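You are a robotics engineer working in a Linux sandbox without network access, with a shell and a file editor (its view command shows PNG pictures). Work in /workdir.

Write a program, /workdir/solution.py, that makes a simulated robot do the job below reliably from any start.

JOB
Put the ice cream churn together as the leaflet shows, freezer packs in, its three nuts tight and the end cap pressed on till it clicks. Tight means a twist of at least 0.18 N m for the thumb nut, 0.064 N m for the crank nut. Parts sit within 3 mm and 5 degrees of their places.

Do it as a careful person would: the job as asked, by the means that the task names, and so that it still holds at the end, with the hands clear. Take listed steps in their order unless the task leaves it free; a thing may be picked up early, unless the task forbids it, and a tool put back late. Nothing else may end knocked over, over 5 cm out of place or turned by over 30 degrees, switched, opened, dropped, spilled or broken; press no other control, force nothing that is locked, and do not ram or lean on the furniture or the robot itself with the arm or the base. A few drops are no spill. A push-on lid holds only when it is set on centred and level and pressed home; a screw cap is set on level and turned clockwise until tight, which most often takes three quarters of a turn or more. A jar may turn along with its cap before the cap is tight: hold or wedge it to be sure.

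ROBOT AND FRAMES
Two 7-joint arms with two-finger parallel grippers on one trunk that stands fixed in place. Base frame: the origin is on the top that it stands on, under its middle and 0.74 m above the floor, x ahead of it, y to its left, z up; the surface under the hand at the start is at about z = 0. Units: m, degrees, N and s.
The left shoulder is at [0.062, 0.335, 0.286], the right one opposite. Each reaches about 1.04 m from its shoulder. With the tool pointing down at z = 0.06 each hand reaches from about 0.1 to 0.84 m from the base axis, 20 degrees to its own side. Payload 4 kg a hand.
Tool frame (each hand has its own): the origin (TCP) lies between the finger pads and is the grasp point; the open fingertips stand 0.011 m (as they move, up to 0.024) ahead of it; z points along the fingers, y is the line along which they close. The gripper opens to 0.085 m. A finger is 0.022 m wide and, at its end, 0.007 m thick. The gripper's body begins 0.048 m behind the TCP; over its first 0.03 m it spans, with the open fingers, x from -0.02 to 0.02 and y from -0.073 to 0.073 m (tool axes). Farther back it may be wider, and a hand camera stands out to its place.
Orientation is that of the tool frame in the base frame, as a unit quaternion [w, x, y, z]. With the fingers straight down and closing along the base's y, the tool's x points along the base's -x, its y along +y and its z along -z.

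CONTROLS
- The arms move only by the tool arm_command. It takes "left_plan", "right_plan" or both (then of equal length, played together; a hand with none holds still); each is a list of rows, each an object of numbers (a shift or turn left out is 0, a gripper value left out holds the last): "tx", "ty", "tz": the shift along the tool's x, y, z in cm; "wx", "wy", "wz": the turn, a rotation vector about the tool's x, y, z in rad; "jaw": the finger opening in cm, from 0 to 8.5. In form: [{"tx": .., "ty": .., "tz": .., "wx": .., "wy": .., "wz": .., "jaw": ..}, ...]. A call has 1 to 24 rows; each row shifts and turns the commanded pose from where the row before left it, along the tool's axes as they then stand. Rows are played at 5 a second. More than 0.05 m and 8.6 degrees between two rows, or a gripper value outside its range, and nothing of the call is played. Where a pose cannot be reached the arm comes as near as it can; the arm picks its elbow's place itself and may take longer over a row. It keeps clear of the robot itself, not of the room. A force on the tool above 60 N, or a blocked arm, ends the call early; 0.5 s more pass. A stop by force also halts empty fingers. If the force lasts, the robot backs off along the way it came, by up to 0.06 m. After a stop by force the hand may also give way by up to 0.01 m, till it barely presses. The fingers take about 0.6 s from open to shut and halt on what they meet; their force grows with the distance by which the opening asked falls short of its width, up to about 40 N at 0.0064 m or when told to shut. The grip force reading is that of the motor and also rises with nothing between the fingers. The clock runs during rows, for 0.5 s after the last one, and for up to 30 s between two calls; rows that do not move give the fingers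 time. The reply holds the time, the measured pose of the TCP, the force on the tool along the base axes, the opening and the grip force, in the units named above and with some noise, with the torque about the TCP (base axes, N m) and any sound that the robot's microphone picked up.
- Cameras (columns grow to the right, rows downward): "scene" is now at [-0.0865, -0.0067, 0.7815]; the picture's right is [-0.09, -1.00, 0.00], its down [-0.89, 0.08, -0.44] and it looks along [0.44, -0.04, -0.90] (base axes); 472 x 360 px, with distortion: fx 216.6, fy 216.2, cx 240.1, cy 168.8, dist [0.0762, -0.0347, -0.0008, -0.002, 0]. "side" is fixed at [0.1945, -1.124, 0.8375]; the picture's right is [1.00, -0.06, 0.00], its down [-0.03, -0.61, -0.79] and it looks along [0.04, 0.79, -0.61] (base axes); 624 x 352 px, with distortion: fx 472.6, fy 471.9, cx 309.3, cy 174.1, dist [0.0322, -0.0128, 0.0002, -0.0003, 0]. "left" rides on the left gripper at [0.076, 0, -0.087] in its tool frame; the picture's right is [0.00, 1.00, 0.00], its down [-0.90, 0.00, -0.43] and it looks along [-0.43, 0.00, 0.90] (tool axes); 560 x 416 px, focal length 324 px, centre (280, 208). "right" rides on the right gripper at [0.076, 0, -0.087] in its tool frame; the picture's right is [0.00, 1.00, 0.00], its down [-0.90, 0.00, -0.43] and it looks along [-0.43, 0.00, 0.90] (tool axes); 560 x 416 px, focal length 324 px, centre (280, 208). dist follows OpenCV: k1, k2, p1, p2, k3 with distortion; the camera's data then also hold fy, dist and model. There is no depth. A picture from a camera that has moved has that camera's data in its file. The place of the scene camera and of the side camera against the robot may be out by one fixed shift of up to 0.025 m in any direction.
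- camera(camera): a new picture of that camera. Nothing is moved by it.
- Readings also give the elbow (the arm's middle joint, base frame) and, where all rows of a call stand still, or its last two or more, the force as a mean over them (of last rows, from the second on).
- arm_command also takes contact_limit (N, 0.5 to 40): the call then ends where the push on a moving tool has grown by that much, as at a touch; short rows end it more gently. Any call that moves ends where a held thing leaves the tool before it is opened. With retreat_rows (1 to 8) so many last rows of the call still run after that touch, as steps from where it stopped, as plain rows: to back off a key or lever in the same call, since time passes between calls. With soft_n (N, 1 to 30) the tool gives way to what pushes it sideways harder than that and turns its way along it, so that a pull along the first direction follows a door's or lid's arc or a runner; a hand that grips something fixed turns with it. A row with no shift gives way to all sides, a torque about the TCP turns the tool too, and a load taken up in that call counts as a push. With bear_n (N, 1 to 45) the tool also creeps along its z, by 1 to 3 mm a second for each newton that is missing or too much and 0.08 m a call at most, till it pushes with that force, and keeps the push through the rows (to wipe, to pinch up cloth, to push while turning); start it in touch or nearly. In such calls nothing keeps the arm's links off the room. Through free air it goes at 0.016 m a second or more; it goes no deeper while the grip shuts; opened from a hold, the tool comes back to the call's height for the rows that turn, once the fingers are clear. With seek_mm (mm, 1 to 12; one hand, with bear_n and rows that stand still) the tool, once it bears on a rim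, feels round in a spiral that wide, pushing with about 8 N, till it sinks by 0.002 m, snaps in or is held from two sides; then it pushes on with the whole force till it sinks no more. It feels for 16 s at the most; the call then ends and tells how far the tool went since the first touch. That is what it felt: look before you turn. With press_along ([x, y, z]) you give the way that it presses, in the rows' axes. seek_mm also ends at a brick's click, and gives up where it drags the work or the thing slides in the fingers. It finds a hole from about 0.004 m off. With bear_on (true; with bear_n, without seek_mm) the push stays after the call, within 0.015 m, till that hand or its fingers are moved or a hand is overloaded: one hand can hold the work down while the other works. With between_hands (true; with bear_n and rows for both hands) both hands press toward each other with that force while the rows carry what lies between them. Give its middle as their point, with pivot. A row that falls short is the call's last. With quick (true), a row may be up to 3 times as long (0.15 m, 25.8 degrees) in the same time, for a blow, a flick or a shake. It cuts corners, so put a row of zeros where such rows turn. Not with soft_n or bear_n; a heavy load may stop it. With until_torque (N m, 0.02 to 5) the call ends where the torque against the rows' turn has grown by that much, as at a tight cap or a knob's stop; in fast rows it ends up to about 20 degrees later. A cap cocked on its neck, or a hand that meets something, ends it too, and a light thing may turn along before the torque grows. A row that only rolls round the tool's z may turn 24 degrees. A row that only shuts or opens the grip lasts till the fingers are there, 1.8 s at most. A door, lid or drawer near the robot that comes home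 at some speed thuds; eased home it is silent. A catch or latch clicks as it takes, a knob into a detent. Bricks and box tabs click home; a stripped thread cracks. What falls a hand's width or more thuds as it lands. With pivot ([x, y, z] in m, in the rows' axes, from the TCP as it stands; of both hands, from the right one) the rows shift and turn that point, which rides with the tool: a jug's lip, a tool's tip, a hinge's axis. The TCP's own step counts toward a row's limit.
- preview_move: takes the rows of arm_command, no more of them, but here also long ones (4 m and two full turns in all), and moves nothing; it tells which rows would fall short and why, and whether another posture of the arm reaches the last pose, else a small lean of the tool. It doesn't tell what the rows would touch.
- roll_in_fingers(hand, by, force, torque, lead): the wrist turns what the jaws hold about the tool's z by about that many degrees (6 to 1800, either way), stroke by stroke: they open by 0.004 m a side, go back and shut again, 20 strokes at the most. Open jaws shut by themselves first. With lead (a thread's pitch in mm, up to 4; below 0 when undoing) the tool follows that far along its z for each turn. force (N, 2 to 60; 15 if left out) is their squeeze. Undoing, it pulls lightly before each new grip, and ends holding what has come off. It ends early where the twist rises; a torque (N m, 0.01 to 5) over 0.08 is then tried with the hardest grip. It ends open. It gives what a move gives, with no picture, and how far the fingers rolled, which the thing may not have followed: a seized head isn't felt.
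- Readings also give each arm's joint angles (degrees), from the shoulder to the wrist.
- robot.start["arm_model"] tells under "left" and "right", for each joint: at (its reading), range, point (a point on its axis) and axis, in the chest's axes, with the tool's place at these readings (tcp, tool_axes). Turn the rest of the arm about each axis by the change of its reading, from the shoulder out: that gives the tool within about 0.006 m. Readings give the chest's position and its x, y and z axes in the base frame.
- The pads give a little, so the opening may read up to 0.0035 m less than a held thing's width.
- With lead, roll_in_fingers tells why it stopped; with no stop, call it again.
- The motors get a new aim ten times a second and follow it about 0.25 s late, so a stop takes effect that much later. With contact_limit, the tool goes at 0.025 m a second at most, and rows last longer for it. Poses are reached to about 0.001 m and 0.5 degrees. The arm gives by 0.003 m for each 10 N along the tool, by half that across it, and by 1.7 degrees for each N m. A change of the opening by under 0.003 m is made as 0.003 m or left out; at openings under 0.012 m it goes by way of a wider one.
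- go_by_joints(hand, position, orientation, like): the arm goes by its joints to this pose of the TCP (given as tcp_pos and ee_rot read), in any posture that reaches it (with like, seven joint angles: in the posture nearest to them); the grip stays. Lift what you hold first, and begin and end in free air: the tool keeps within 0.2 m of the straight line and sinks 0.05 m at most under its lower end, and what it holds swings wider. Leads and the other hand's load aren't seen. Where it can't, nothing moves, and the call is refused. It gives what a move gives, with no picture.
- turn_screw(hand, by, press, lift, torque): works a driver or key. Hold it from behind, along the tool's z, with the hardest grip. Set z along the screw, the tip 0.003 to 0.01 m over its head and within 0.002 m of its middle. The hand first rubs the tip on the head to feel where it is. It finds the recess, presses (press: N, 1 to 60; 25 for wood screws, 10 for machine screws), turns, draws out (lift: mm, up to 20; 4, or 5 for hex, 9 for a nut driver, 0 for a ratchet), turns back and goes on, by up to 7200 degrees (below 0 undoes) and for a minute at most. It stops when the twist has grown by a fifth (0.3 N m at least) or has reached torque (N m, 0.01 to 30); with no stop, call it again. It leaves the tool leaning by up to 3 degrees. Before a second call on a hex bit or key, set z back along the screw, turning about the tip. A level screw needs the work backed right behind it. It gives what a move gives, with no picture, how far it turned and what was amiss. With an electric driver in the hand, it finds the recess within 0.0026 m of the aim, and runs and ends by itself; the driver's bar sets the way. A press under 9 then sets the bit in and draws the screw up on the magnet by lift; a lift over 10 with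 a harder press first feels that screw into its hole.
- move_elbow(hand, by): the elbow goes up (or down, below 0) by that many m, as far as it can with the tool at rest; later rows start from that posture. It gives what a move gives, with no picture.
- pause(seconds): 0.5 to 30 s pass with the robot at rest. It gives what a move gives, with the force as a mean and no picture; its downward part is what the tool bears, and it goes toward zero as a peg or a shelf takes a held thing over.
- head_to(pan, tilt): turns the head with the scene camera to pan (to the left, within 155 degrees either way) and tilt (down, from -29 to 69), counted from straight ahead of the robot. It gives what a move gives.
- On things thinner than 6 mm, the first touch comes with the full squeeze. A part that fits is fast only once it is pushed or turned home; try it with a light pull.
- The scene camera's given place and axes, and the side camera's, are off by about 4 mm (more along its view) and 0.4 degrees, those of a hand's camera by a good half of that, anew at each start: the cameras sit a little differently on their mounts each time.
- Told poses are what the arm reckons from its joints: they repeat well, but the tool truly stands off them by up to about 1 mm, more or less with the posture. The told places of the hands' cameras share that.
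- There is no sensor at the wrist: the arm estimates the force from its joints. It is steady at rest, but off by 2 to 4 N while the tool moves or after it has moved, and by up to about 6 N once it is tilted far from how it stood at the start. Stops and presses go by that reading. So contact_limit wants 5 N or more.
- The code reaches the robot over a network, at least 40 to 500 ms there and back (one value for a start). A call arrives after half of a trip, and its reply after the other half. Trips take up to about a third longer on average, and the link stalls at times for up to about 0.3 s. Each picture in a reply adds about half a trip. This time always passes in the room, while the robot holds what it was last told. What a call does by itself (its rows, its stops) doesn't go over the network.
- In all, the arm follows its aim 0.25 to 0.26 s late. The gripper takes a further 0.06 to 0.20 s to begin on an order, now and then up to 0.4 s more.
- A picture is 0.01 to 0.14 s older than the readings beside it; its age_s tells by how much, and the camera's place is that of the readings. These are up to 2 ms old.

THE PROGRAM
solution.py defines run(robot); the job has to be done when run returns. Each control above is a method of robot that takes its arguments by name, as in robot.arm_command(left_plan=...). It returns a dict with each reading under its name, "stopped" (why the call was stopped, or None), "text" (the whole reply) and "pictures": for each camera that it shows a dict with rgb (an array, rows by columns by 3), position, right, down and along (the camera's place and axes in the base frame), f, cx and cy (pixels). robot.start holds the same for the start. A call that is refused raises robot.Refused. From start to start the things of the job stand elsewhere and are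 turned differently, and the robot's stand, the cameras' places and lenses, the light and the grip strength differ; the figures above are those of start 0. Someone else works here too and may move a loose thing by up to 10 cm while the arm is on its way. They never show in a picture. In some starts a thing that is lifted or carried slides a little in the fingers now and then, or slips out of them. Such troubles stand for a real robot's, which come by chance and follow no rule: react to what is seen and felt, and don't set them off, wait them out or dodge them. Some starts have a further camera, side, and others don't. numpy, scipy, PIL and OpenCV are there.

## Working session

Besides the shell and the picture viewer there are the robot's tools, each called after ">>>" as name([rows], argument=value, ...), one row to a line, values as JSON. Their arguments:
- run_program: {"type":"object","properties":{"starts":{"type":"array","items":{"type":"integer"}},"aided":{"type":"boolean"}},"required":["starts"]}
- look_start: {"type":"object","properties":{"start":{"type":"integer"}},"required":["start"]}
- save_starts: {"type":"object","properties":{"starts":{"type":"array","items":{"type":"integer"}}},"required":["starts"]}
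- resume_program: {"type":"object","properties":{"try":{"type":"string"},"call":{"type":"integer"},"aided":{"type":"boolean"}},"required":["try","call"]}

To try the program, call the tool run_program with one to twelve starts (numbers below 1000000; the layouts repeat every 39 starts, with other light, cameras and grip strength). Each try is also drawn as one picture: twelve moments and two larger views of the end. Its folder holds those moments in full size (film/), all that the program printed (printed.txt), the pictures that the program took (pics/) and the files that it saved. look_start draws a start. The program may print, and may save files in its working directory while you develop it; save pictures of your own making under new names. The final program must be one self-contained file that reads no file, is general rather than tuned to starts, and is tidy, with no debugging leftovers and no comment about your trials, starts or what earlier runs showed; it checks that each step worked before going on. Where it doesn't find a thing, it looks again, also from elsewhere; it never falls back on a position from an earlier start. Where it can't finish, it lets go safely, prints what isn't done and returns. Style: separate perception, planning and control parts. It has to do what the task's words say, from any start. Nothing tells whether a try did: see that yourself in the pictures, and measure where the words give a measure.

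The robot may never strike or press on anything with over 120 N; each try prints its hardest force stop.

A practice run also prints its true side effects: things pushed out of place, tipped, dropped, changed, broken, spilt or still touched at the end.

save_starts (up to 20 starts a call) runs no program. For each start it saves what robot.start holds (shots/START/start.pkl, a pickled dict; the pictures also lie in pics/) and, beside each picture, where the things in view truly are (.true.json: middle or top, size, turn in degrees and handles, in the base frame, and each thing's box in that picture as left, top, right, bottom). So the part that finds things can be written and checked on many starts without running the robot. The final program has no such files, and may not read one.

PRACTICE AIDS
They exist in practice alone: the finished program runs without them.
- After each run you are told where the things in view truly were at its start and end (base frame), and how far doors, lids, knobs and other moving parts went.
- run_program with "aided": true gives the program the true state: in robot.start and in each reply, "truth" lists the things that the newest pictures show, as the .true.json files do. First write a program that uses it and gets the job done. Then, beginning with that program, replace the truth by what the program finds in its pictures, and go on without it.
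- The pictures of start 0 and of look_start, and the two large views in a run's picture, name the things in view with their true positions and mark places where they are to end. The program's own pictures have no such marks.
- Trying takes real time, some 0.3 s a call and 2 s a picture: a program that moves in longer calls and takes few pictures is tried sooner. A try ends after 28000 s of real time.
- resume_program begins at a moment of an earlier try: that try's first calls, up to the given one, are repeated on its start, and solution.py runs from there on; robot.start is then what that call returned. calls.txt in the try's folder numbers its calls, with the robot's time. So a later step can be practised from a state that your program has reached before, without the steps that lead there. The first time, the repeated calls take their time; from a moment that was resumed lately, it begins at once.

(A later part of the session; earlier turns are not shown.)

```bash
cd /workdir; ./build.sh; cat src/00_head.py src/25_parts.py src/45_scene.py
```

```text
"""Assemble the ice cream churn of the leaflet with two arms and their hand cameras.

The file has five parts: geometry and shapes, perception (pictures to poses), planning (poses
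to grasps, views and paths), control (moves of the arms) and the job itself.
Lengths are in metres and angles in degrees, except in part drawings, which are in millimetres.
"""
import itertools
from contextlib import contextmanager, nullcontext
from dataclasses import dataclass, replace
from functools import lru_cache, partial

import cv2
import numpy as np
from scipy.spatial import ConvexHull, cKDTree
from scipy.spatial.transform import Rotation

MM = 0.001
UP = np.array([0.0, 0.0, 1.0])


# ======================================================================================
# The parts of the churn, each drawn upright on its origin, and the things around them
# ======================================================================================

FLOOR = 12.0
SLEEVES = [turn("z", angle) @ shift(62.5) for angle in (45, 135, 225, 315)]
STUDS = [shift(104), shift(-104)]
HUB, CRANK_PIN = shift(z=150), shift(70)
BOARD, RACK_TOP = 8.0, 22.0
RACKS, STAND = [shift(x, -90) for x in (-120, -60, 0, 60)], shift(122, -90)
THREAD, THREAD_LENGTH = 1 * MM, 6 * MM


def draw_tub():
    shape = Shape().lathe([(0, 0), (85.4, 0), (93, 126), (83.8, 126), (80.4, FLOOR), (0, FLOOR)],
                          sides=64)
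    shape.lathe([(48.7, FLOOR), (48.7, 20.5), (44.6, 20.5), (44.6, FLOOR)], sides=48, smooth=(0, 3))
    for sleeve in SLEEVES:
        shape.tube((13.3, 30.6), (11.4, 28.4), FLOOR, 35, sleeve)
    for stud, angle in zip(STUDS, (0, 180)):
        shape.lathe([(9.1, 126), (9.1, 150), (0, 150)], stud)
        shape.lathe([(3, 150), (3, 167), (2, 168), (0, 168)], stud, sides=16, smooth=(1,))
        shape.prism([(89, 100), (115.2, 120), (115.2, 126), (89, 126)], -12.9, 12.9,
                    turn("z", angle) @ turn("x", 90))
    return shape.finish(1.5)


def draw_can():
    shape = Shape().lathe([(0, 0), (43, 0), (44, 1), (44, 118), (41.7, 118), (41.7, 4), (0, 4)],
                          sides=48, smooth=(1, 5))
    return shape.lathe([(8, 4), (8, 17), (4.5, 17), (4.5, 4)], smooth=(0,)).finish(1.2)


def draw_shaft():
    shape = Shape().lathe([(0, 0), (3, 0), (4, 1.5), (4, 14.5)], sides=16, smooth=(2, 3))
    shape.lathe([(0, 14.5), (10, 14.5), (10, 17.5), (0, 17.5)])
    shape.box((4, 4), 17.5, 166).box((3.2, 3.2), 169.3, 169.4)
    return shape.lathe([(3, 169.4), (3, 179), (1.9, 180), (0, 180)], sides=16,
                       smooth=(0, 1)).finish(0.8)


def draw_paddle():
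    shape = Shape().tube((9, 9), (5.3, 5.3), 0, 28)
    for angle in (0, 90, 180, 270):
        shape.box((14.5, 1.6), 1.5, 19.4, turn("z", angle) @ shift(23.5))
    return shape.finish(0.8)


def draw_lid():
    return Shape().lathe([(6.3, 6), (36.1, 6), (36.1, 0), (38.9, 0), (40.7, 1.8), (40.7, 6),
                          (46, 6), (46, 9), (14, 9), (14, 22), (6.9, 22), (6.3, 21), (6.3, 6)],
                         sides=48, smooth=(12,)).finish(1)


def draw_pack():
    shape = Shape().box((26.5, 9.9), 0.5, 95.3)
    shape.edges = []
    corners = np.array(list(itertools.product((-25.3, 25.3), (-8.7, 8.7), (1.7, 94.1)))) * MM
    shape.walls += [(a, b, 1.7 * MM, 1.7 * MM) for a, b in itertools.combinations(corners, 2)
                    if np.count_nonzero(a - b) == 1]
    return shape.lathe([(8.45, 95.8), (8.45, 109), (7.5, 110), (0, 110)], smooth=(1,)).finish(1)


def draw_bridge():
    end = [(104 + 13 * np.cos(t), 13 * np.sin(t)) for t in np.linspace(0.1, 2.26, 10)]
    ring = [(19 * np.cos(t), 19 * np.sin(t)) for t in np.linspace(0.74, 1.47, 5)]
    half = end + ring + [(-x, y) for x, y in (end + ring)[::-1]]
    shape = Shape().prism(half + [(x, -y) for x, y in half[::-1]], 0, 8, smooth=True)
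    for hole, radius in zip([np.eye(4), *STUDS], (9.3, 5, 5)):
        shape.lathe([(radius, 8)], hole)
    return shape.finish(1)


def draw_collar(hole, neck, shoulder, radius, height):
    return Shape().lathe([(hole, 0), (neck, 0), (neck, shoulder), (radius, shoulder),
                          (radius, height), (hole, height), (hole, 0)], smooth=(6,)).finish(0.7)


def draw_crank():
    shape = Shape().tube((11.3, 11.3), (4.55, 4.55), 0, 16).box((33.5, 8), 0, 8, shift(44.8))
    return shape.lathe([(4, 8), (4, 56), (3.6, 56), (3.6, 63), (2.55, 64), (0, 64)], CRANK_PIN,
                       sides=16, smooth=(2, 3)).finish(0.8)


def draw_grip():
    return Shape().lathe([(5.1, 0), (9.9, 0), (11.7, 15), (11.7, 30), (9.9, 45), (5.6, 45),
                          (5.1, 44), (5.1, 0)], smooth=(2, 3, 7)).finish(0.7)


def draw_dome(hole, radius, shoulder, top, height):
    return Shape().lathe([(hole, 0), (radius, 0), (radius, shoulder), (top, height),
                          (0, height)]).finish(0.6)


def draw_pack_board():
    shape = Shape().box((150, 135), 0, BOARD)
    for rack in RACKS:
        shape.tube((16, 32.5), (12, 28.5), BOARD, RACK_TOP, rack)
    return shape.lathe([(16, BOARD), (16, 26), (5, 26)], STAND).finish(2)


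def draw_bridge_board():
    shape = Shape().box((150, 140), 0, BOARD)
    for x in (-55, 55):
        shape.box((4, 24), BOARD, 18, shift(x, 110))
    return shape.finish(2)


def draw_leaflet():
    return Shape().prism([(0, 0), (286, 0), (143, 259)], -210.5, 210.5, turn("x", 90)).finish(3)


def draw_lugs():
    shape = Shape()
    for stud in STUDS:
        shape.box((11, 12.9), 120, 126, stud).lathe([(9.1, 126), (9.1, 150)], stud)
    return shape.finish(3)


@dataclass(frozen=True)
class Hold:
    """A place to grip a part (mm): the fingers close along one of the azimuths about its z.

    They reach depth below the point, and may lean by up to slant when the part is fitted;
    a hold without a slant only serves to stand the part up.
    """

    point: tuple
    width: float
    depth: float
    slant: float = None
    azimuths: tuple = tuple(range(0, 360, 15))


@dataclass(eq=False)
class Kind:
    """A sort of thing: how it looks, how it may lie and where it is gripped.

    turns is the order of its symmetry about z (0 if round), patch the piece of it that has the
    colour, and perches the heights, besides table and board, at which it may be laid out.
    """

    name: str
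    shape: Shape
    colour: str
    turns: int = 0
    count: int = 1
    rests: tuple = ()
    holds: tuple = ()
    patch: Shape = None
    perches: tuple = ()
    loose: bool = True

    def __post_init__(self):
        self.patch = self.patch or self.shape
        self.rests = (np.eye(4), *self.rests)

    @property
    def compact(self):
        """Whether it is so small and squat that its outline is much the same from all sides."""
        return self.shape.radius < 0.02


ON_SIDE, ON_END, OVER = turn("x", 90), turn("y", 90), turn("x", 180)
TUMBLED = (turn("x", 25), turn("x", 52), ON_SIDE, OVER)
SQUARE, ACROSS, ALONG = (0, 90, 180, 270), (90, 270), (0, 180)

TUB = Kind("tub", draw_tub(), "red", 2, patch=draw_lugs())
CAN = Kind("can", draw_can(), "grey", patch=Shape().lathe([(44, 117), (44, 118)]).finish(3),
           holds=tuple(Hold(tuple(108 * UP + 42.85 * heading_vector(angle)), 4, 10, 20,
                            (angle, angle + 180)) for angle in range(0, 360, 30)))
SHAFT = Kind("shaft", draw_shaft(), "pale", 4, perches=(11,),
             rests=tuple(turn("x", angle) for angle in (25, 40, 55, 75, 92)),
             holds=(Hold((0, 0, 155), 8, 12, 60, SQUARE), Hold((0, 0, 135), 8, 12, 45, SQUARE),
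                    *(Hold((0, 0, z), 8, 12, None, SQUARE) for z in (105, 75, 45))))
PADDLE = Kind("paddle", draw_paddle(), "pale", 4, 3, (OVER,),
              (Hold((0, 0, 24), 18, 3.5, 20, SQUARE),))
LID = Kind("lid", draw_lid(), "red", rests=tuple(turn("x", angle) for angle in (30, 52, 75, 160)),
           holds=(Hold((0, 0, 16), 28, 5.5, 20),))
PACK = Kind("freezer pack", draw_pack(), "blue", 2, 4,
            (ON_SIDE, ON_END, turn("x", 45), turn("y", 45)),
            (Hold((0, 0, 103), 16.9, 6, 20),
             *(Hold((0, 0, z), width, 12, None, azimuths) for z in (80, 55, 30, 8)
               for width, azimuths in ((20.8, ACROSS), (54, ALONG)))),
            Shape().box((27, 10.4), 0, 95.8).finish(3))
BRIDGE = Kind("bridge", draw_bridge(), "red", 2, rests=(turn("x", 45), ON_SIDE), perches=(18,),
              holds=(Hold((0, 0, 4), 38, 7, 38, ACROSS),
                     *(Hold((x, 0, 4), 24, 7, None, ACROSS) for x in (38, -38))))
THUMB_NUT = Kind("thumb nut", draw_collar(3.7, 8.1, 4, 12.8, 14), "yellow", 0, 2,
                 (*TUMBLED, turn("x", 130)), (Hold((0, 0, 9), 26, 6, 0),))
BUSHING = Kind("bushing", draw_collar(6, 9, 8.2, 14, 18), "pale", 0, 1, TUMBLED,
               (Hold((0, 0, 13.5), 28, 4, 30),))
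CRANK = Kind("crank", draw_crank(), "pale", 1,
             rests=(*(turn("x", angle) for angle in (20, -20, 92, -92)), ON_END),
             holds=(Hold((0, 0, 9), 22.4, 6.5, 30, ACROSS), Hold((70, 0, 36), 7.8, 12)))
GRIP = Kind("crank grip", draw_grip(), "brown", rests=(ON_SIDE,),
            holds=(Hold((0, 0, 27), 23.4, 11, 60), Hold((0, 0, 38), 22.6, 4),
                   Hold((0, 0, 8), 22.6, 18)))
CRANK_NUT = Kind("crank nut", draw_dome(3, 12.6, 13.2, 10.75, 17.3), "green", 0, 1, TUMBLED,
                 (Hold((0, 0, 8), 25.6, 5, 0),))
CAP = Kind("end cap", draw_dome(3, 8.82, 11, 5.96, 14.2), "black", 0, 1, TUMBLED,
           (Hold((0, 0, 7), 18.1, 4.5, 0),
            *(Hold((0, 0, 5), 18.1, depth) for depth in (8, 10, 18))))
PACK_BOARD = Kind("pack board", draw_pack_board(), "plywood", 1, loose=False)
BRIDGE_BOARD = Kind("bridge board", draw_bridge_board(), "plywood", 1, loose=False)
LEAFLET = Kind("leaflet", draw_leaflet(), "print", 2, loose=False)
BOARDS = (PACK_BOARD, BRIDGE_BOARD)
SEARCH_ORDER = (TUB, LEAFLET, PACK_BOARD, BRIDGE_BOARD, CAN, PACK, LID, BRIDGE, SHAFT, THUMB_NUT,
                CRANK_NUT, PADDLE, CRANK, BUSHING, GRIP, CAP)


class Scene:
    """What is known to be on the table."""

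    MIDDLE, HALF = np.array([0.32, 0.0, 0.0]), np.array([0.42, 0.9])
    SURE, LIKELY = 0.5, 0.42

    def __init__(self):
        self.things, self.clutter, self.ghosts, self.dents = [], [], [], []
        self.grid = Grid(self.MIDDLE, self.HALF, 3 * MM)
        self.table = np.ones(self.grid.size, np.uint8)

    def all_of(self, *kinds):
        return [thing for thing in self.things if thing.kind in kinds]

    def admit(self, thing):
        """Add a stray thing; should it lie on the cloth, a hand may dent that to take it."""
        self.things.append(thing)
        self.dents.append(thing.middle)
        return thing

    @property
    def wall(self):
        """How far ahead the wall is, before which the leaflet stands."""
        return min((leaflet.middle[0] + 0.09 for leaflet in self.all_of(LEAFLET)), default=0.7)

    def floor(self, points):
        """Height of the table or of a board under points."""
        heights = np.zeros(points.shape[:-1])
        for board in self.all_of(*BOARDS):
            local = apply(inverse(board.pose), points)[..., :2]
            heights[(abs(local) < board.kind.shape.high[:2]).all(-1)] = BOARD * MM
        return heights

    def is_level(self, point, radius):
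        """Whether no edge of a board runs within radius of a point."""
        ring = np.array([heading_vector(angle) for angle in range(0, 360, 30)])
        return np.ptp(self.floor(point + radius * ring)) == 0

    def in_rack(self, thing):
        """Whether a small thing is caught in one of the racks of the freezer packs."""
        racks = [board.pose @ metres(rack) for board in self.all_of(PACK_BOARD) for rack in RACKS]
        return thing.kind.compact and any(
            (abs(apply(inverse(rack), thing.middle)[:2]) < [0.016, 0.032]).all() for rack in racks)

    def on_table(self, point, radius):
        """Whether the table goes on for radius all round a point."""
        ring = point + radius * np.array([heading_vector(angle) for angle in range(0, 360, 45)])
        cells = ((ring - self.grid.corner)[:, 1::-1] / self.grid.cell).astype(int)
        inside = (cells >= 0).all() and (cells < self.grid.size).all()
        return inside and self.table[tuple(cells.T)].all()

    def evidence(self, colour, views):
        """Evidence of a colour beside the known things; a board hides only other boards.

        Colours that are unlike those of the racks or of the cloth are told there, too.
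        """
        hulls = [hull for thing in self.things if thing.kind not in BOARDS
                 for hull in hulls_of(*thing.body)]
        if colour not in ("yellow", "green", "blue"):
            hulls += [hull for board in self.all_of(*BOARDS)
                      for hull in hulls_of(*board.body)[colour != "plywood":]]
            hulls += self.clutter * (colour != "red")
        return Evidence(colour, views, hulls, self.grid, self.table)

    def outline_table(self, views):
        """Find how far the table goes and where cloth lies on it."""
        wood = (self.evidence("wood", views).share(self.grid) > 0.6).astype(np.uint8)
        wood = cv2.morphologyEx(wood, cv2.MORPH_OPEN, np.ones((9, 9), np.uint8))
        hull = fill_hulls(self.grid.size, [np.argwhere(wood)[:, ::-1]])
        self.table = cv2.erode(hull, np.ones((5, 5), np.uint8))
        cloth = (self.evidence("teal", views).share(self.grid) > 0.45).astype(np.uint8)
        cloth = cv2.dilate(cv2.erode(cloth, np.ones((9, 9), np.uint8)), np.ones((13, 13), np.uint8))
        for outline in cv2.findContours(cloth, cv2.RETR_EXTERNAL, cv2.CHAIN_APPROX_SIMPLE)[0]:
            foot = np.array([self.grid.point(row, column) for column, row in outline[:, 0]])
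            self.clutter.append(np.r_[foot, 0.8 * foot + 0.2 * foot.mean(0) + 0.04 * UP])

    def spots(self, kind, evidence, near, reach):
        """Likely places of a kind: where its colour shows from all sides at its height."""
        patch, cell = kind.patch, self.grid.cell
        size = np.clip(np.sort(np.ptp(patch.hulls[0], axis=0))[1], 0.015, 0.2) / cell
        allowed, apart = self.table, int(size + patch.radius / cell / 2)
        if near is not None:
            centre = ((near - self.grid.corner)[:2] / cell).astype(int).tolist()
            allowed = allowed & cv2.circle(0 * allowed, centre, int(reach / cell), 1, -1)
        found = []
        for height in {round(apply(set_on(kind.shape, rest, 0.004), patch.middle)[2] / 0.015)
                       for rest in kind.rests}:
            grid = Grid(self.MIDDLE + 0.015 * height * UP, self.HALF, cell)
            share = evidence.share(grid) ** 2
            blobs = cv2.GaussianBlur(share, (0, 0), size / 4)
            blobs = (blobs - 0.7 * kind.loose * cv2.blur(share, (int(3 * size),) * 2)) * allowed
            for _ in range(5):
                row, column = np.unravel_index(blobs.argmax(), blobs.shape)
                found.append((blobs[row, column], grid.point(row, column)))
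                cv2.circle(blobs, (int(column), int(row)), apart, 0, -1)
        found.sort(key=lambda spot: -spot[0])
        spots = []
        for value, point in found:
            if value > max(0.2 * found[0][0], 0.02) and all(
                    np.linalg.norm(point - other) > 0.02 for other in spots):
                spots.append(point)
        return spots[:6]

    def settle(self, shape, pose):
        """The pose in which a shape comes to rest if it only tips and sinks."""
        centre = apply(pose, shape.centre)
        points = apply(pose, np.r_[shape.corners, shape.surface]) - centre
        points = points[points[:, 2] < points[:, 2].min() + 0.022]
        points = points[::len(points) // 900 + 1]
        axes = np.array([heading_vector(angle) for angle in range(0, 360, 15)] + [np.zeros(3)])
        tip, step = np.eye(3), np.radians(2)
        for _ in range(40):
            tips = Rotation.from_rotvec(axes * step).as_matrix() @ tip
            moved = points @ tips.transpose(0, 2, 1)
            heights = (self.floor(centre + moved) - moved[..., 2]).max(1)
            if heights.min() < heights[-1] - 1e-6:
                tip = tips[heights.argmin()]
            elif (step := step / 2) < 0.002:
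                break
        pose = make_pose(tip, np.r_[centre[:2], heights.min()]) @ shift(*-centre) @ pose
        return levelled(pose) if tilt_of(pose) < 2 else pose

    def resting(self, kind, pose):
        """Distinct poses near a given one in which a thing can rest."""
        if not kind.loose or kind is TUB:
            return [set_on(kind.shape, levelled(pose), 0)]
        poses = []
        level = self.is_level(apply(pose, kind.shape.middle), kind.shape.radius + 0.004)
        for x, y in [(0, 0)] + [(3, 3), (-3, 3), (3, -3), (-3, -3)] * (not level):
            rest = self.settle(kind.shape, shift(x * MM, y * MM) @ pose)
            rest = shift(-x * MM, -y * MM) @ rest
            if all(abs(rest - other)[2] @ [10, 10, 0, 400] > 1 for other in poses):
                poses.append(rest)
        upright = [levelled(other) for other in [pose, *poses] if tilt_of(other) < 20]
        return poses + [set_on(kind.shape, other, perch * MM)
                        for other in upright[:1] for perch in kind.perches]

    def judge(self, kind, pose, evidence, views, spread):
        """Fit a thing to the views and score it for its edges and, given evidence, its colour."""
        blockers = [thing.body for thing in self.things
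                    if thing.kind.loose and gap(thing.pose, pose) < 0.25]
        fit = fit_shape(kind.shape, pose, views, spread, blockers)
        mirrors = kind is SHAFT and tilt_of(pose) < 60
        match = fit.support * (fit.count > 60) if evidence is None else max(
            evidence.match(kind.patch, fit.pose, views), mirrors * fit.support)
        return Thing(kind, fit.pose, np.sqrt(match * fit.support) - doubt(kind, fit.pose, views))

    def refine(self, kind, pose, evidence, views):
        """The thing that fits the views best near a pose; resting poses are preferred."""
        slack = np.clip(kind.shape.radius / 15, 3 * MM, 8 * MM)
        lean = np.clip(0.3 / kind.shape.radius, 2, 10)
        spin = min(lean, 8) if kind.turns or tilt_of(pose) > 10 else 0.01
        free = self.judge(kind, pose, evidence, views, freedom(slack, slack, lean, spin))
        if self.in_rack(free):
            return self.judge(kind, free.pose, evidence, views, freedom(slack, slack, lean, spin))
        low = lowest(kind.shape, free.pose)
        propped = low > (-3 * MM if tilt_of(free.pose) > 4 else self.floor(free.middle) + 4 * MM)
        options = [free] if propped and kind.loose and kind is not TUB and len(views) > 1 else []
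        starts = [free.pose, pose] if tilt_of(pose) < 1 and tilt_of(free.pose) > 5 else [free.pose]
        for rest in [rest for start in starts for rest in self.resting(kind, start)]:
            loose = 0.01 if tilt_of(rest) < 1 else 1
            spread = freedom(slack, loose * 0.7 * MM, loose * 2, spin)
            options.append(self.judge(kind, rest, evidence, views, spread))
            options[-1].score += 0.03
        return max(options, key=lambda option: option.score)

    def guesses(self, kind, evidence, near, reach):
        """Rough poses for a kind, each with the views that show it best."""
        guesses, spots = [], self.spots(kind, evidence, near, reach)
        if kind is TUB:
            poses = [shift(*(a + b)[:2] / 2) @ turn("z", bearing(a - b))
                     for a, b in itertools.combinations(spots, 2)
                     if abs(np.linalg.norm(a - b) - gap(*STUDS) * MM) < 0.03]
            return [(pose, evidence.best_views(apply(pose, kind.shape.coarse), 3))
                    for pose in poses]
        for spot in spots:
            level = self.floor(spot) * kind.loose
            poses = guess_poses(kind, evidence, spot, level)
            if poses and not kind.loose:
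                poses = guess_poses(kind, evidence, apply(poses[0], kind.patch.middle), level)
            kept = []
            for pose in poses:
                alike = sum(np.allclose(pose[2, :3], other[2, :3]) for other in kept)
                if alike < 2 and not (kind is SHAFT and tilt_of(pose) < 20):
                    kept.append(pose)
            for pose in kept[:7]:
                if views := evidence.best_views(apply(pose, kind.patch.surface[::20]), 3):
                    match = evidence.match(kind.patch, pose, views) - 0.04 * tilt_of(pose) / 90
                    guesses.append((match, pose, views))
        guesses.sort(key=lambda guess: -guess[0])
        return [guess[1:] for guess in guesses[:6] if guess[0] > max(0.6 * guesses[0][0], 0.15)]

    def shaft_in(self, tub, evidence):
        """The best sighting of a shaft that has fallen into a tub and leans on a rim."""
        views = sorted(evidence.views, key=lambda view: angle_between(
            view.camera[:3, 2], tub.middle - view.eye))[:3]
        spread = freedom(4 * MM, 3 * MM, 3, 3)
        options = sorted((self.judge(SHAFT, tub.pose @ pose, evidence, views, spread)
                          for pose in leaning_poses()), key=lambda option: -option.score)
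        best = max((self.judge(SHAFT, option.pose, evidence, views, spread)
                    for option in options[:5]), key=lambda option: option.score)
        return replace(best, score=best.score - 0.06)

    def find(self, kind, views, near=None, reach=0.13):
        """The best sighting of a thing of a kind that is not among the known ones, or None."""
        evidence = self.evidence(kind.colour, views)
        guesses = self.guesses(kind, evidence, near, reach)
        for board in self.all_of(PACK_BOARD) * (kind is SHAFT):
            pose = raised(board.pose @ metres(STAND), kind.perches[0] * MM)
            guesses.append((pose, evidence.best_views(apply(pose, kind.shape.surface[::20]), 3)))
        sightings = [self.refine(kind, pose, evidence, seen) for pose, seen in guesses if seen]
        if kind is SHAFT and all(thing.score < 0.6 for thing in sightings):
            sightings += [self.shaft_in(tub, evidence) for tub in self.all_of(TUB)]
        for thing, ghost in itertools.product(sightings, self.ghosts):
            if ghost.kind is kind and np.linalg.norm(ghost.middle - thing.middle) < 0.015:
                thing.score -= 0.1
        return max(sightings, key=lambda thing: thing.score, default=None)

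    def stock(self, views):
        """Add all that the views show and that is not known yet; doubtful things go last."""
        for least in (0.55, self.LIKELY):
            for kind in SEARCH_ORDER:
                for _ in range(kind.count - len(self.all_of(kind))):
                    thing = self.find(kind, views)
                    small = kind.shape.radius < 0.05
                    if not thing or thing.score < (least if small else self.LIKELY):
                        break
                    self.things.append(thing)
        for board, bridge in itertools.product(self.all_of(BRIDGE_BOARD), self.all_of(BRIDGE)):
            if apply(inverse(board.pose), bridge.middle)[1] < 0:
                board.pose = board.pose @ turn("z", 180)

    def tumbled(self, thing, evidence, views):
        """A compact thing in the attitude that fits the views best at its place."""
        kind, level = thing.kind, self.floor(thing.middle)
        poses = [set_on(kind.shape, centred(kind.shape, attitude, thing.middle), level)
                 for attitude in attitudes(kind)]
        spread = freedom(2.5 * MM, 1 * MM, 4, 8)
        options = sorted((self.judge(kind, pose, evidence, views, spread) for pose in poses),
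                         key=lambda option: -option.score)
        best = max((self.refine(kind, option.pose, evidence, views) for option in options[:3]),
                   key=lambda option: option.score)
        return best if best.score > thing.score + 0.02 else thing

    def update(self, thing, views, reach=0.13):
        """Look for a known thing at its pose, then round it; returns whether it was seen.

        Where it mirrors others or stands in front of them, clear edges at its pose will do.
        """
        self.things.remove(thing)
        evidence = self.evidence(thing.kind.colour, views)
        seen = self.refine(thing.kind, thing.pose, evidence, views)
        if seen.score < 0.55:
            outline = self.refine(thing.kind, thing.pose, None, views)
            if outline.score > max(seen.score + 0.15, 0.64):
                seen, evidence = outline, None
        if seen.score < 0.62 or gap(seen.pose, thing.pose) > 4 * MM:
            other = self.find(thing.kind, views, thing.middle, reach)
            seen = other if other and other.score > seen.score else seen
        if thing.kind.compact:
            seen = self.tumbled(seen, evidence, views)
        self.things.append(thing)
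        expected = np.linalg.norm(seen.middle - thing.middle) < 4 * MM
        if seen.score < (self.LIKELY if expected else self.SURE):
            return False
        thing.pose, thing.score = seen.pose, seen.score
        return True


def fit_in_hand(kind, hold, pose, view, blockers):
    """Fit a gripped part, which can have slid and swung between the pads."""
    axes = view.tool[:3, :3]
    pivot = apply(pose, kind.shape.middle if kind.compact else np.array(hold.point) * MM)
    free_spin = kind.turns and (len(hold.azimuths) > 4 or kind is BRIDGE)
    angles = np.radians([0.5, 0.8 if kind is CRANK else 3, 2 if free_spin else 0.2])

    def fit(swung, wider):
        start = shift(*pivot) @ nudge(np.r_[0, 0, 0, np.radians(swung) * axes[:, 1]])
        start = start @ shift(*-pivot) @ pose
        lever = apply(start, kind.shape.middle) - pivot
        spins = np.c_[axes[:, :2], start[:3, 2]] * angles
        spread = np.block([[axes * [2 * MM, 0.3 * MM, 2 * MM], np.cross(spins.T, lever).T],
                           [np.zeros((3, 3)), spins]])
        found = fit_shape(kind.shape, start, [view], wider * spread, blockers)
        return replace(found, support=found.support - wrong_end(kind, found.pose, [view]))

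    best = fit(0, 1)
    others = [fit(0, 3)]
    if kind.compact:
        others += [fit(swung, 2) for swung in range(20, 360, 20)]
    elif max(best.support, others[0].support) < 0.58:
        others += [fit(swung, 2) for swung in (12, -12, 24, -24, 36, -36, 48, -48)]
    other = max(others, key=lambda other: other.support)
    return other if other.support > best.support + 0.06 else best
```

```bash
cd /workdir; cat src/75_worker.py src/70_arm.py
```

```text
# ======================================================================================
# Control: looking, travelling, gripping and putting down
# ======================================================================================

# Where a hand's camera stands for a survey: x, y toward the arm's own side, and the pitch.
STATIONS = ((0.23, 0.10, 15), (0.42, 0.10, 20), (0.44, 0.33, 20), (0.28, 0.30, 5),
            (0.37, 0.53, 18), (0.17, 0.55, 8))
FURTHER_STATIONS = ((0.15, 0.02, 12), (0.33, -0.02, 15), (0.50, 0.22, 15), (0.33, 0.20, 5),
                    (0.47, 0.48, 15), (0.27, 0.46, 0), (0.28, 0.68, 15), (0.08, 0.60, 5))


class Worker:
    """Both arms at the table, with what they know of it."""

    def __init__(self, robot):
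        self.arms = [Arm(robot, side) for side in ("left", "right")]
        self.scene = Scene()
        self.planner = Planner(self.scene, self.arms)
        self.other = self.planner.other

    def look(self, arm):
        view = arm.look()
        view.tint = arm.camera.tint
        view.robot = [*MAST, *arm.hulls()[:2], *self.other(arm).hulls(),
                      *hulls_of(*gripper_bodies(view)[0])]
        if arm.load:
            view.robot += hulls_of(arm.load.thing.kind.shape, view.tool @ arm.load.in_hand)
        return view

    def cross(self, arm, target, least, most=Router.TOP):
        """Rise and swing over a target; returns False if that has to be planned anew."""
        route = self.planner.route(arm, target, least, most)
        if route is None:
            raise Trouble(f"the {arm.side} arm has no free way")
        start, stops = route
        rise = (arm.kinematics.forward(start)[2] - arm.kinematics.forward(arm.joints)[2])[2, 3]
        if rise > 0.002:
            arm.glide(top := raised(arm.pose, rise))
            if gap(arm.pose, top) > 0.01:
                return self.cross(arm, target, 0, 0)
        try:
            for planned, joints in zip([start, *stops], stops):
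                if abs(arm.joints - planned).max() > 25:
                    return False
                arm.swing_to(joints)
        except Refusal:
            return False
        return True

    def travel(self, arm, target):
        """Bring the tool to a pose in free air, over whatever is in the way."""
        if not any(self.cross(arm, target, least) for least in (0, 0.03, 0, 0)):
            raise Trouble(f"the {arm.side} arm finds no way")
        if gap(target, arm.pose) > 0.003:
            arm.glide(target)
        if gap(target, arm.pose) > 0.01:
            raise Trouble(f"the {arm.side} arm fell short")

    def park(self, arm):
        if gap(arm.pose, arm.parking) > 0.03:
            self.travel(arm, arm.parking)

    def view_from(self, arm, x, y, pitch, height=0.46):
        """A picture with the hand's camera over a point, or None if it cannot get there."""
        axes = pointing(bearing(np.array([x, y]) - arm.kinematics.shoulder[:2]), pitch)
        target = shift(*([x, y, height] - apply(axes, arm.camera.mount[:3, 3]))) @ axes
        if self.planner.route(arm, target) is None:
            return None
        self.travel(arm, target)
        if arm.opening < 0.08 and not arm.load:
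            arm.set_jaw(0.085)
        return self.look(arm)

    def survey(self, stations):
        """Pictures of the whole table from above, taken by one hand after the other."""
        views = []
        for arm in self.arms:
            self.park(self.other(arm))
            own = [view for x, y, pitch in stations[::arm.sign]
                   if (view := self.view_from(arm, x, y * arm.sign, pitch))]
            if arm.camera.tint is None:
                arm.camera.tint = table_tint(own)
            for view in own:
                view.tint = arm.camera.tint
            views += own
        return views

    def overlook(self, arm, point):
        """Pictures of the surroundings of a point, from above and from several sides."""
        views = []
        for angle in range(0, 360, 90):
            x, y, _ = point + 0.09 * heading_vector(angle)
            if view := self.view_from(arm, x, y, 18, 0.42):
                views.append(view)
        return views

    def take_stock(self):
        """Find the table and all things on it."""
        views = self.survey(STATIONS)
        self.scene.outline_table(views)
        self.scene.stock(views)
        if any(len(self.scene.all_of(kind)) < kind.count for kind in SEARCH_ORDER):
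            self.scene.stock(views + self.survey(FURTHER_STATIONS))

    def search(self, kind, arm=None, near=None):
        """Look for a missing thing: round a point if one is given, and then everywhere."""
        if arm and (views := self.overlook(arm, near)):
            thing = self.scene.find(kind, views, near, 0.25)
            if thing and thing.score >= Scene.SURE:
                return self.scene.admit(thing)
        views = []
        for stations, least in ((STATIONS, 0.6), (FURTHER_STATIONS, Scene.LIKELY)):
            views += self.survey(stations)
            thing = self.scene.find(kind, views)
            if thing and thing.score >= least:
                return self.scene.admit(thing)
        raise Trouble(f"the {kind.name} is nowhere to be seen")

    def side_view(self, arm, thing):
        """A picture of a thing from another direction than the hand now sees it."""
        space = self.planner.space(arm, posture=self.other(arm).joints)
        start = arm.pose
        for angle, axis in itertools.product((25, -25, 15, -15), "xy"):
            pivot = make_pose(start[:3, :3], thing.middle)
            pose = pivot @ turn(axis, angle) @ inverse(pivot) @ raised(start, 0.03)
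            path = [arm.kinematics.solve(blend(start, pose, share)) for share in (0.3, 0.6, 1)]
            if all(joints is not None for joints in path) and space.passable(
                    arm.kinematics, path, arm.opening, None, 0.012):
                arm.glide(pose)
                view = self.look(arm)
                arm.glide(start)
                return [view]
        return []

    def give_up_for_lost(self, arm, thing):
        """Forget where a thing was seen, so that an arm looks for it afresh."""
        self.scene.things.remove(thing)
        self.scene.ghosts.append(thing)
        arm.lost = thing

    def inspect(self, arm, thing):
        """Measure a thing from close by; one that is not there counts as lost."""
        views, before = [self.look(arm)], thing.pose
        seen = self.scene.update(thing, views)
        plain = tilt_of(thing.pose) < 1 and self.scene.is_level(
            thing.middle, np.hypot(*thing.kind.shape.high[:2]) + 0.004)
        steady = gap(before, thing.pose) < 1.5 * MM
        if not seen or not (plain or steady) or self.scene.in_rack(thing):
            views += self.side_view(arm, thing)
            thing.pose = before if tilt_of(before) > 10 else thing.pose
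            seen = self.scene.update(thing, views)
        if not seen:
            self.give_up_for_lost(arm, thing)
            raise Trouble(f"the {thing.kind.name} is not where it was")

    def approach(self, things, seat):
        """Bring a hand over one of some things and check it from there; returns the transfer."""
        steady = 0
        for attempt in range(6):
            transfer = self.planner.transfer(things, seat)
            if transfer is None:
                doubtful = min(things, key=lambda thing: thing.score)
                self.give_up_for_lost(self.arms[int(doubtful.middle[1] < 0)], doubtful)
                raise Trouble(f"the {seat.kind.name} cannot be gripped where it lies")
            pick, arm, things = transfer.pick, transfer.pick.arm, [transfer.thing]
            step = step_of(inverse(arm.pose) @ pick.standoff)
            if attempt and np.linalg.norm(step[:3]) < 0.02 and np.linalg.norm(step[3:]) < 0.6:
                return transfer
            self.park(self.other(arm))
            if abs(arm.opening - pick.opening) > 0.02:
                arm.set_jaw(pick.opening)
            with self.on_trial(arm, pick.tool):
                self.travel(arm, pick.standoff)
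            if steady == 2:
                return transfer
            before = transfer.thing.middle
            self.inspect(arm, transfer.thing)
            steady = (steady + 1) * (np.linalg.norm(transfer.thing.middle - before) < 3 * MM)
        raise Trouble(f"the {seat.kind.name} is hard to make out")

    @contextmanager
    def on_trial(self, arm, tool):
        """A pose of the tool that leads to trouble is avoided afterwards."""
        try:
            yield
        except Trouble:
            if not arm.lost:
                self.planner.avoid(arm, tool)
            raise

    def close_on(self, pick):
        """Move in from the standoff and shut the fingers; backs out if the part is not met."""
        arm = pick.arm
        arm.glide(pick.standoff, jaw=pick.opening)
        if not arm.feel(pick.tool @ shift(z=-0.015)):
            arm.feel(pick.tool, 0.003)
        if gap(arm.pose, pick.tool) < 2.5 * MM:
            arm.set_jaw(0)
            if abs(arm.opening / MM + 0.4 - pick.hold.width) < 2.5:
                return
            arm.set_jaw(pick.opening)
        arm.glide(pick.standoff)
        raise Trouble(f"the {arm.side} hand missed its grip")

    def grip(self, thing, pick):
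        """Take a thing into a hand; a missed one may have been moved and is looked at anew."""
        arm = pick.arm
        try:
            with self.on_trial(arm, pick.tool):
                self.close_on(pick)
        except Trouble:
            self.inspect(arm, thing)
            raise
        in_hand = inverse(arm.pose) @ pick.part
        off_centre = apply(in_hand, np.array(pick.hold.point) * MM)[1]
        arm.load = Load(thing, pick.hold, shift(y=-off_centre) @ in_hand)
        self.scene.things.remove(thing)

    def check_load(self, arm, view):
        """Measure how a part sits in the hand; one that has swung far needs a new plan."""
        load = arm.load
        near = [thing.body for thing in self.scene.things if gap(thing.pose, view.tool) < 0.3]
        believed = view.tool @ load.in_hand
        fit = fit_in_hand(load.thing.kind, load.hold, believed, view, near)
        load.in_hand = inverse(view.tool) @ fit.pose
        if tilt_of(inverse(believed) @ fit.pose) > 20:
            raise Trouble(f"the {load.thing.kind.name} sits askew in the hand")
        return fit

    def let_go(self, arm, pose):
        """Open the fingers on a part that is then at a pose."""
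        load, arm.load = arm.load, None
        load.thing.pose = pose
        self.scene.things.append(load.thing)
        arm.set_jaw((load.hold.width + 7) * MM)

    def put_down(self, arm, goal):
        """Set the part in a hand down on the table."""
        with self.on_trial(arm, goal @ inverse(arm.load.in_hand)):
            self.travel(arm, raised(goal, 0.04) @ inverse(arm.load.in_hand))
        self.check_load(arm, self.look(arm))
        tool = goal @ inverse(arm.load.in_hand)
        if not arm.feel(raised(tool, 0.008)):
            arm.feel(raised(tool, -4 * MM), 0.002)
        if arm.pose[2, 3] - tool[2, 3] > 5 * MM:
            self.planner.avoid(arm, tool)
            raise Trouble("something is in the way on the table")
        shape = arm.load.thing.kind.shape
        top = apply(goal, shape.corners)[:, 2].max()
        self.let_go(arm, self.scene.settle(shape, goal))
        rise = self.planner.headroom(arm, top + 0.045 - arm.pose[2, 3])
        arm.glide(raised(arm.pose, max(rise, 0.05)))

    def put_below(self, arm):
        """Lower the part in a hand till it rests, leave it there and back out."""
        self.planner.avoid(arm, arm.pose)
        arm.feel(raised(arm.pose, -lowest(arm.load.thing.kind.shape, arm.part) - 3 * MM), 0.003)
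        self.let_go(arm, arm.part)
        arm.feel(arm.pose @ shift(z=-STANDOFF))

    def push(self, transfer):
        """Slide a thing along the table with shut fingers; returns it as it is found afterwards."""
        thing, pick, arm = transfer.thing, transfer.pick, transfer.pick.arm
        arm.glide(pick.standoff, jaw=0)
        if arm.feel(pick.tool, 0.003) or arm.feel(transfer.goal @ inverse(pick.in_hand), 0.003):
            self.planner.avoid(arm, pick.tool)
        arm.glide(blend(arm.pose, pick.tool, 0.3))
        arm.feel(arm.pose @ shift(z=-STANDOFF))
        self.scene.things.remove(thing)
        return self.search(thing.kind, arm, transfer.goal[:3, 3])

    def fetch(self, things, seat):
        """Take one of some things so that it can go to a seat; returns the arm and the goal."""
        for _ in range(5):
            transfer = self.approach(things, seat)
            if transfer.pick.hold is None:
                things = [self.push(transfer)]
                continue
            self.grip(transfer.thing, transfer.pick)
            if transfer.goals.final:
                return transfer.pick.arm, transfer.goal
            self.put_down(transfer.pick.arm, transfer.goal)
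            things = [transfer.thing]
        raise Trouble(f"the {seat.kind.name} could not be stood up")

    def recover(self):
        """After trouble: put down what is held, and look for what was lost."""
        for arm in self.arms:
            if arm.load:
                goal = self.planner.spot_for_load(arm)
                if goal is None or self.planner.route(arm, arm.parking) is None:
                    self.put_below(arm)
                else:
                    self.put_down(arm, goal)
            if arm.lost:
                lost, arm.lost = arm.lost, None
                arm.feel(raised(arm.pose, self.planner.headroom(arm, 0.08)))
                self.search(lost.kind, arm, lost.middle * [1, 1, 0])


# ======================================================================================
# Control: moves of one arm
# ======================================================================================

class Trouble(Exception):
    """A step did not go as planned."""


class Refusal(Trouble):
    """The robot did not take a move on."""


class Failure(Exception):
    """A step went wrong in a way that another try would not mend."""


def poses_between(start, target, pace):
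    """Even steps from one pose to another."""
    angle = np.degrees(np.linalg.norm(step_of(inverse(start) @ target)[3:]))
    count = int(max(gap(start, target) / pace, angle / 8)) + 1
    return [blend(start, target, (index + 1) / count) for index in range(count)]


def row_of(start, target):
    step = step_of(inverse(start) @ target) * [100, 100, 100, 1, 1, 1]
    return dict(zip(("tx", "ty", "tz", "wx", "wy", "wz"), step.tolist()))


@dataclass
class Load:
    """A thing in a hand, with its pose in the tool frame."""

    thing: Thing
    hold: Hold
    in_hand: np.ndarray


class Arm:
    """An arm with its hand and its camera."""

    GIVE = 0.3 * MM

    def __init__(self, robot, side):
        self.robot, self.side, self.readings = robot, side, robot.start
        self.sign = 1 if side == "left" else -1
        self.kinematics = Kinematics(robot.start["arm_model"][side], robot.start["chest position"])
        self.camera = HandCamera(robot.start["pictures"][side], self.pose, self.opening)
        self.parking = shift(0.24, 0.66 * self.sign, 0.38) @ pointing(62 * self.sign)
        self.parking_joints = self.kinematics.solve(self.parking)
        self.load, self.lost, self.heard_click = None, None, False

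    @property
    def pose(self):
        w, x, y, z = self.readings[self.side + "_ee_rot"]
        return make_pose(Rotation.from_quat([x, y, z, w]).as_matrix(),
                         self.readings[self.side + "_tcp_pos"])

    @property
    def joints(self):
        return np.array(self.readings[self.side + "_joint angles"])

    @property
    def opening(self):
        return self.readings[self.side + "_width"]

    @property
    def burden(self):
        return self.load and (self.load.thing.kind, self.load.in_hand)

    @property
    def part(self):
        """The pose of the part in the hand."""
        return self.pose @ self.load.in_hand

    def hulls(self, joints=None):
        return self.kinematics.hulls(self.joints if joints is None else joints, self.opening)

    def look(self):
        reply = self.robot.camera(camera=self.side)
        self.listen(reply)
        return self.camera.view(reply["pictures"][self.side], self.opening)

    def listen(self, reply):
        self.heard_click |= any(sound in reply.get("text", "") for sound in ("snap", "click"))

    def call(self, control, **arguments):
        """Use a control of the robot and keep its readings; returns why it stopped, or None."""
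        try:
            self.readings = control(**arguments)
        except self.robot.Refused as refusal:
            raise Refusal(f"the {self.side} arm refused a move: {refusal}") from refusal
        self.listen(self.readings)
        stopped = self.readings["stopped"]
        if self.load and ("left the tool" in (stopped or "")
                          or self.opening < (self.load.hold.width - 3.2) * MM):
            self.load.thing.pose = self.part
            self.lost, self.load = self.load.thing, None
            raise Trouble(f"the {self.lost.kind.name} slipped out of the fingers")
        return stopped

    def play(self, rows, **options):
        """Play rows of any number; returns why they were stopped, or None."""
        for first in range(0, len(rows), 24):
            plan = {self.side + "_plan": rows[first:first + 24]}
            if stopped := self.call(self.robot.arm_command, **plan, **options):
                return stopped
        return None

    def _line(self, target, pace):
        """Rows for a straight move that eases into its end."""
        poses = [self.pose, *poses_between(self.pose, target, pace)]
        if gap(*poses[-2:]) > 0.012:
            poses[-1:] = [blend(*poses[-2:], share) for share in (0.6, 0.9, 1)]
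        return [row_of(a, b) for a, b in zip(poses, poses[1:])]

    def glide(self, target, jaw=None):
        """Move on a straight line through free air."""
        rows = self._line(target, 0.03)
        if jaw is not None:
            rows[0]["jaw"] = jaw * 100
        if stopped := self.play(rows):
            raise Trouble(f"the {self.side} arm was stopped: {stopped}")

    def feel(self, target, pace=0.005):
        """Move gently toward a pose; returns whether something was touched."""
        return bool(self.play(self._line(target, pace), contact_limit=7))

    def set_jaw(self, opening):
        self.play([{"jaw": float(np.clip(opening * 100, 0, 8.5))}])

    def follow(self, path):
        """Lead the tool through poses, as far as the preview allows; returns why it stopped."""
        poses = [self.pose]
        for pose in path:
            poses += poses_between(poses[-1], pose, 0.03)
        rows = [row_of(a, b) for a, b in zip(poses, poses[1:])]
        for first in range(0, len(rows), 24):
            piece = rows[first:first + 24]
            if "fall short" in self.robot.preview_move(**{self.side + "_plan": piece})["text"]:
                raise Refusal(f"the {self.side} arm cannot follow its way")
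            if stopped := self.play(piece):
                return stopped
        return None

    def swing_to(self, joints):
        """Move by the joints to a posture, or else lead the tool along the same curve."""
        path = [self.kinematics.forward(step)[2] for step in joint_path(self.joints, joints)[1:]]
        x, y, z, w = Rotation.from_matrix(path[-1][:3, :3]).as_quat().tolist()
        try:
            stopped = self.call(self.robot.go_by_joints, hand=self.side, like=joints.tolist(),
                                position=path[-1][:3, 3].tolist(), orientation=[w, x, y, z])
        except Refusal:
            stopped = self.follow(path)
        if stopped or gap(self.pose, path[-1]) > 0.02:
            raise Trouble(f"the {self.side} arm was stopped: {stopped or 'it fell short'}")

    def press(self, force, rows=None, **options):
        """Push straight down with a force, and take most of it off again."""
        down = (-self.pose[2, :3]).tolist()
        self.play(rows or [{"tz": 0}] * 10, bear_n=force, press_along=down, **options)
        self.play(self._line(raised(self.pose, 0.8 * self.GIVE * force), 0.003))

    def rock(self, force):
        """Push the part in the hand down while leaning it a little to all sides."""
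        rows = [{axis: sign * 0.025} for axis in ("wy", "wx", "wy")
                for sign in (1, 1, -1, -1, -1, -1, 1, 1)]
        self.press(force, rows, pivot=self.load.in_hand[:3, 3].tolist())

    def twist_on(self):
        """Turn the nut in the hand back and then half a turn on, under a light push."""
        step = -0.14 * self.load.in_hand[:3, 2]
        rows = [dict(zip(("wx", "wy", "wz"), (sign * step).tolist()))
                for sign in [-1] * 11 + [1] * 22]
        self.press(5, rows, pivot=self.load.in_hand[:3, 3].tolist())

    def roll(self, degrees, torque):
        """Turn a nut between the fingers; returns the degrees and whether it got that tight."""
        stopped = self.call(self.robot.roll_in_fingers, hand=self.side, by=degrees, force=15,
                            torque=torque, lead=float(np.sign(degrees) * THREAD / MM))
        rolled = np.copysign(self.readings.get("fingers rolled", degrees), degrees)
        return rolled, "torque asked for" in (stopped or "")
```

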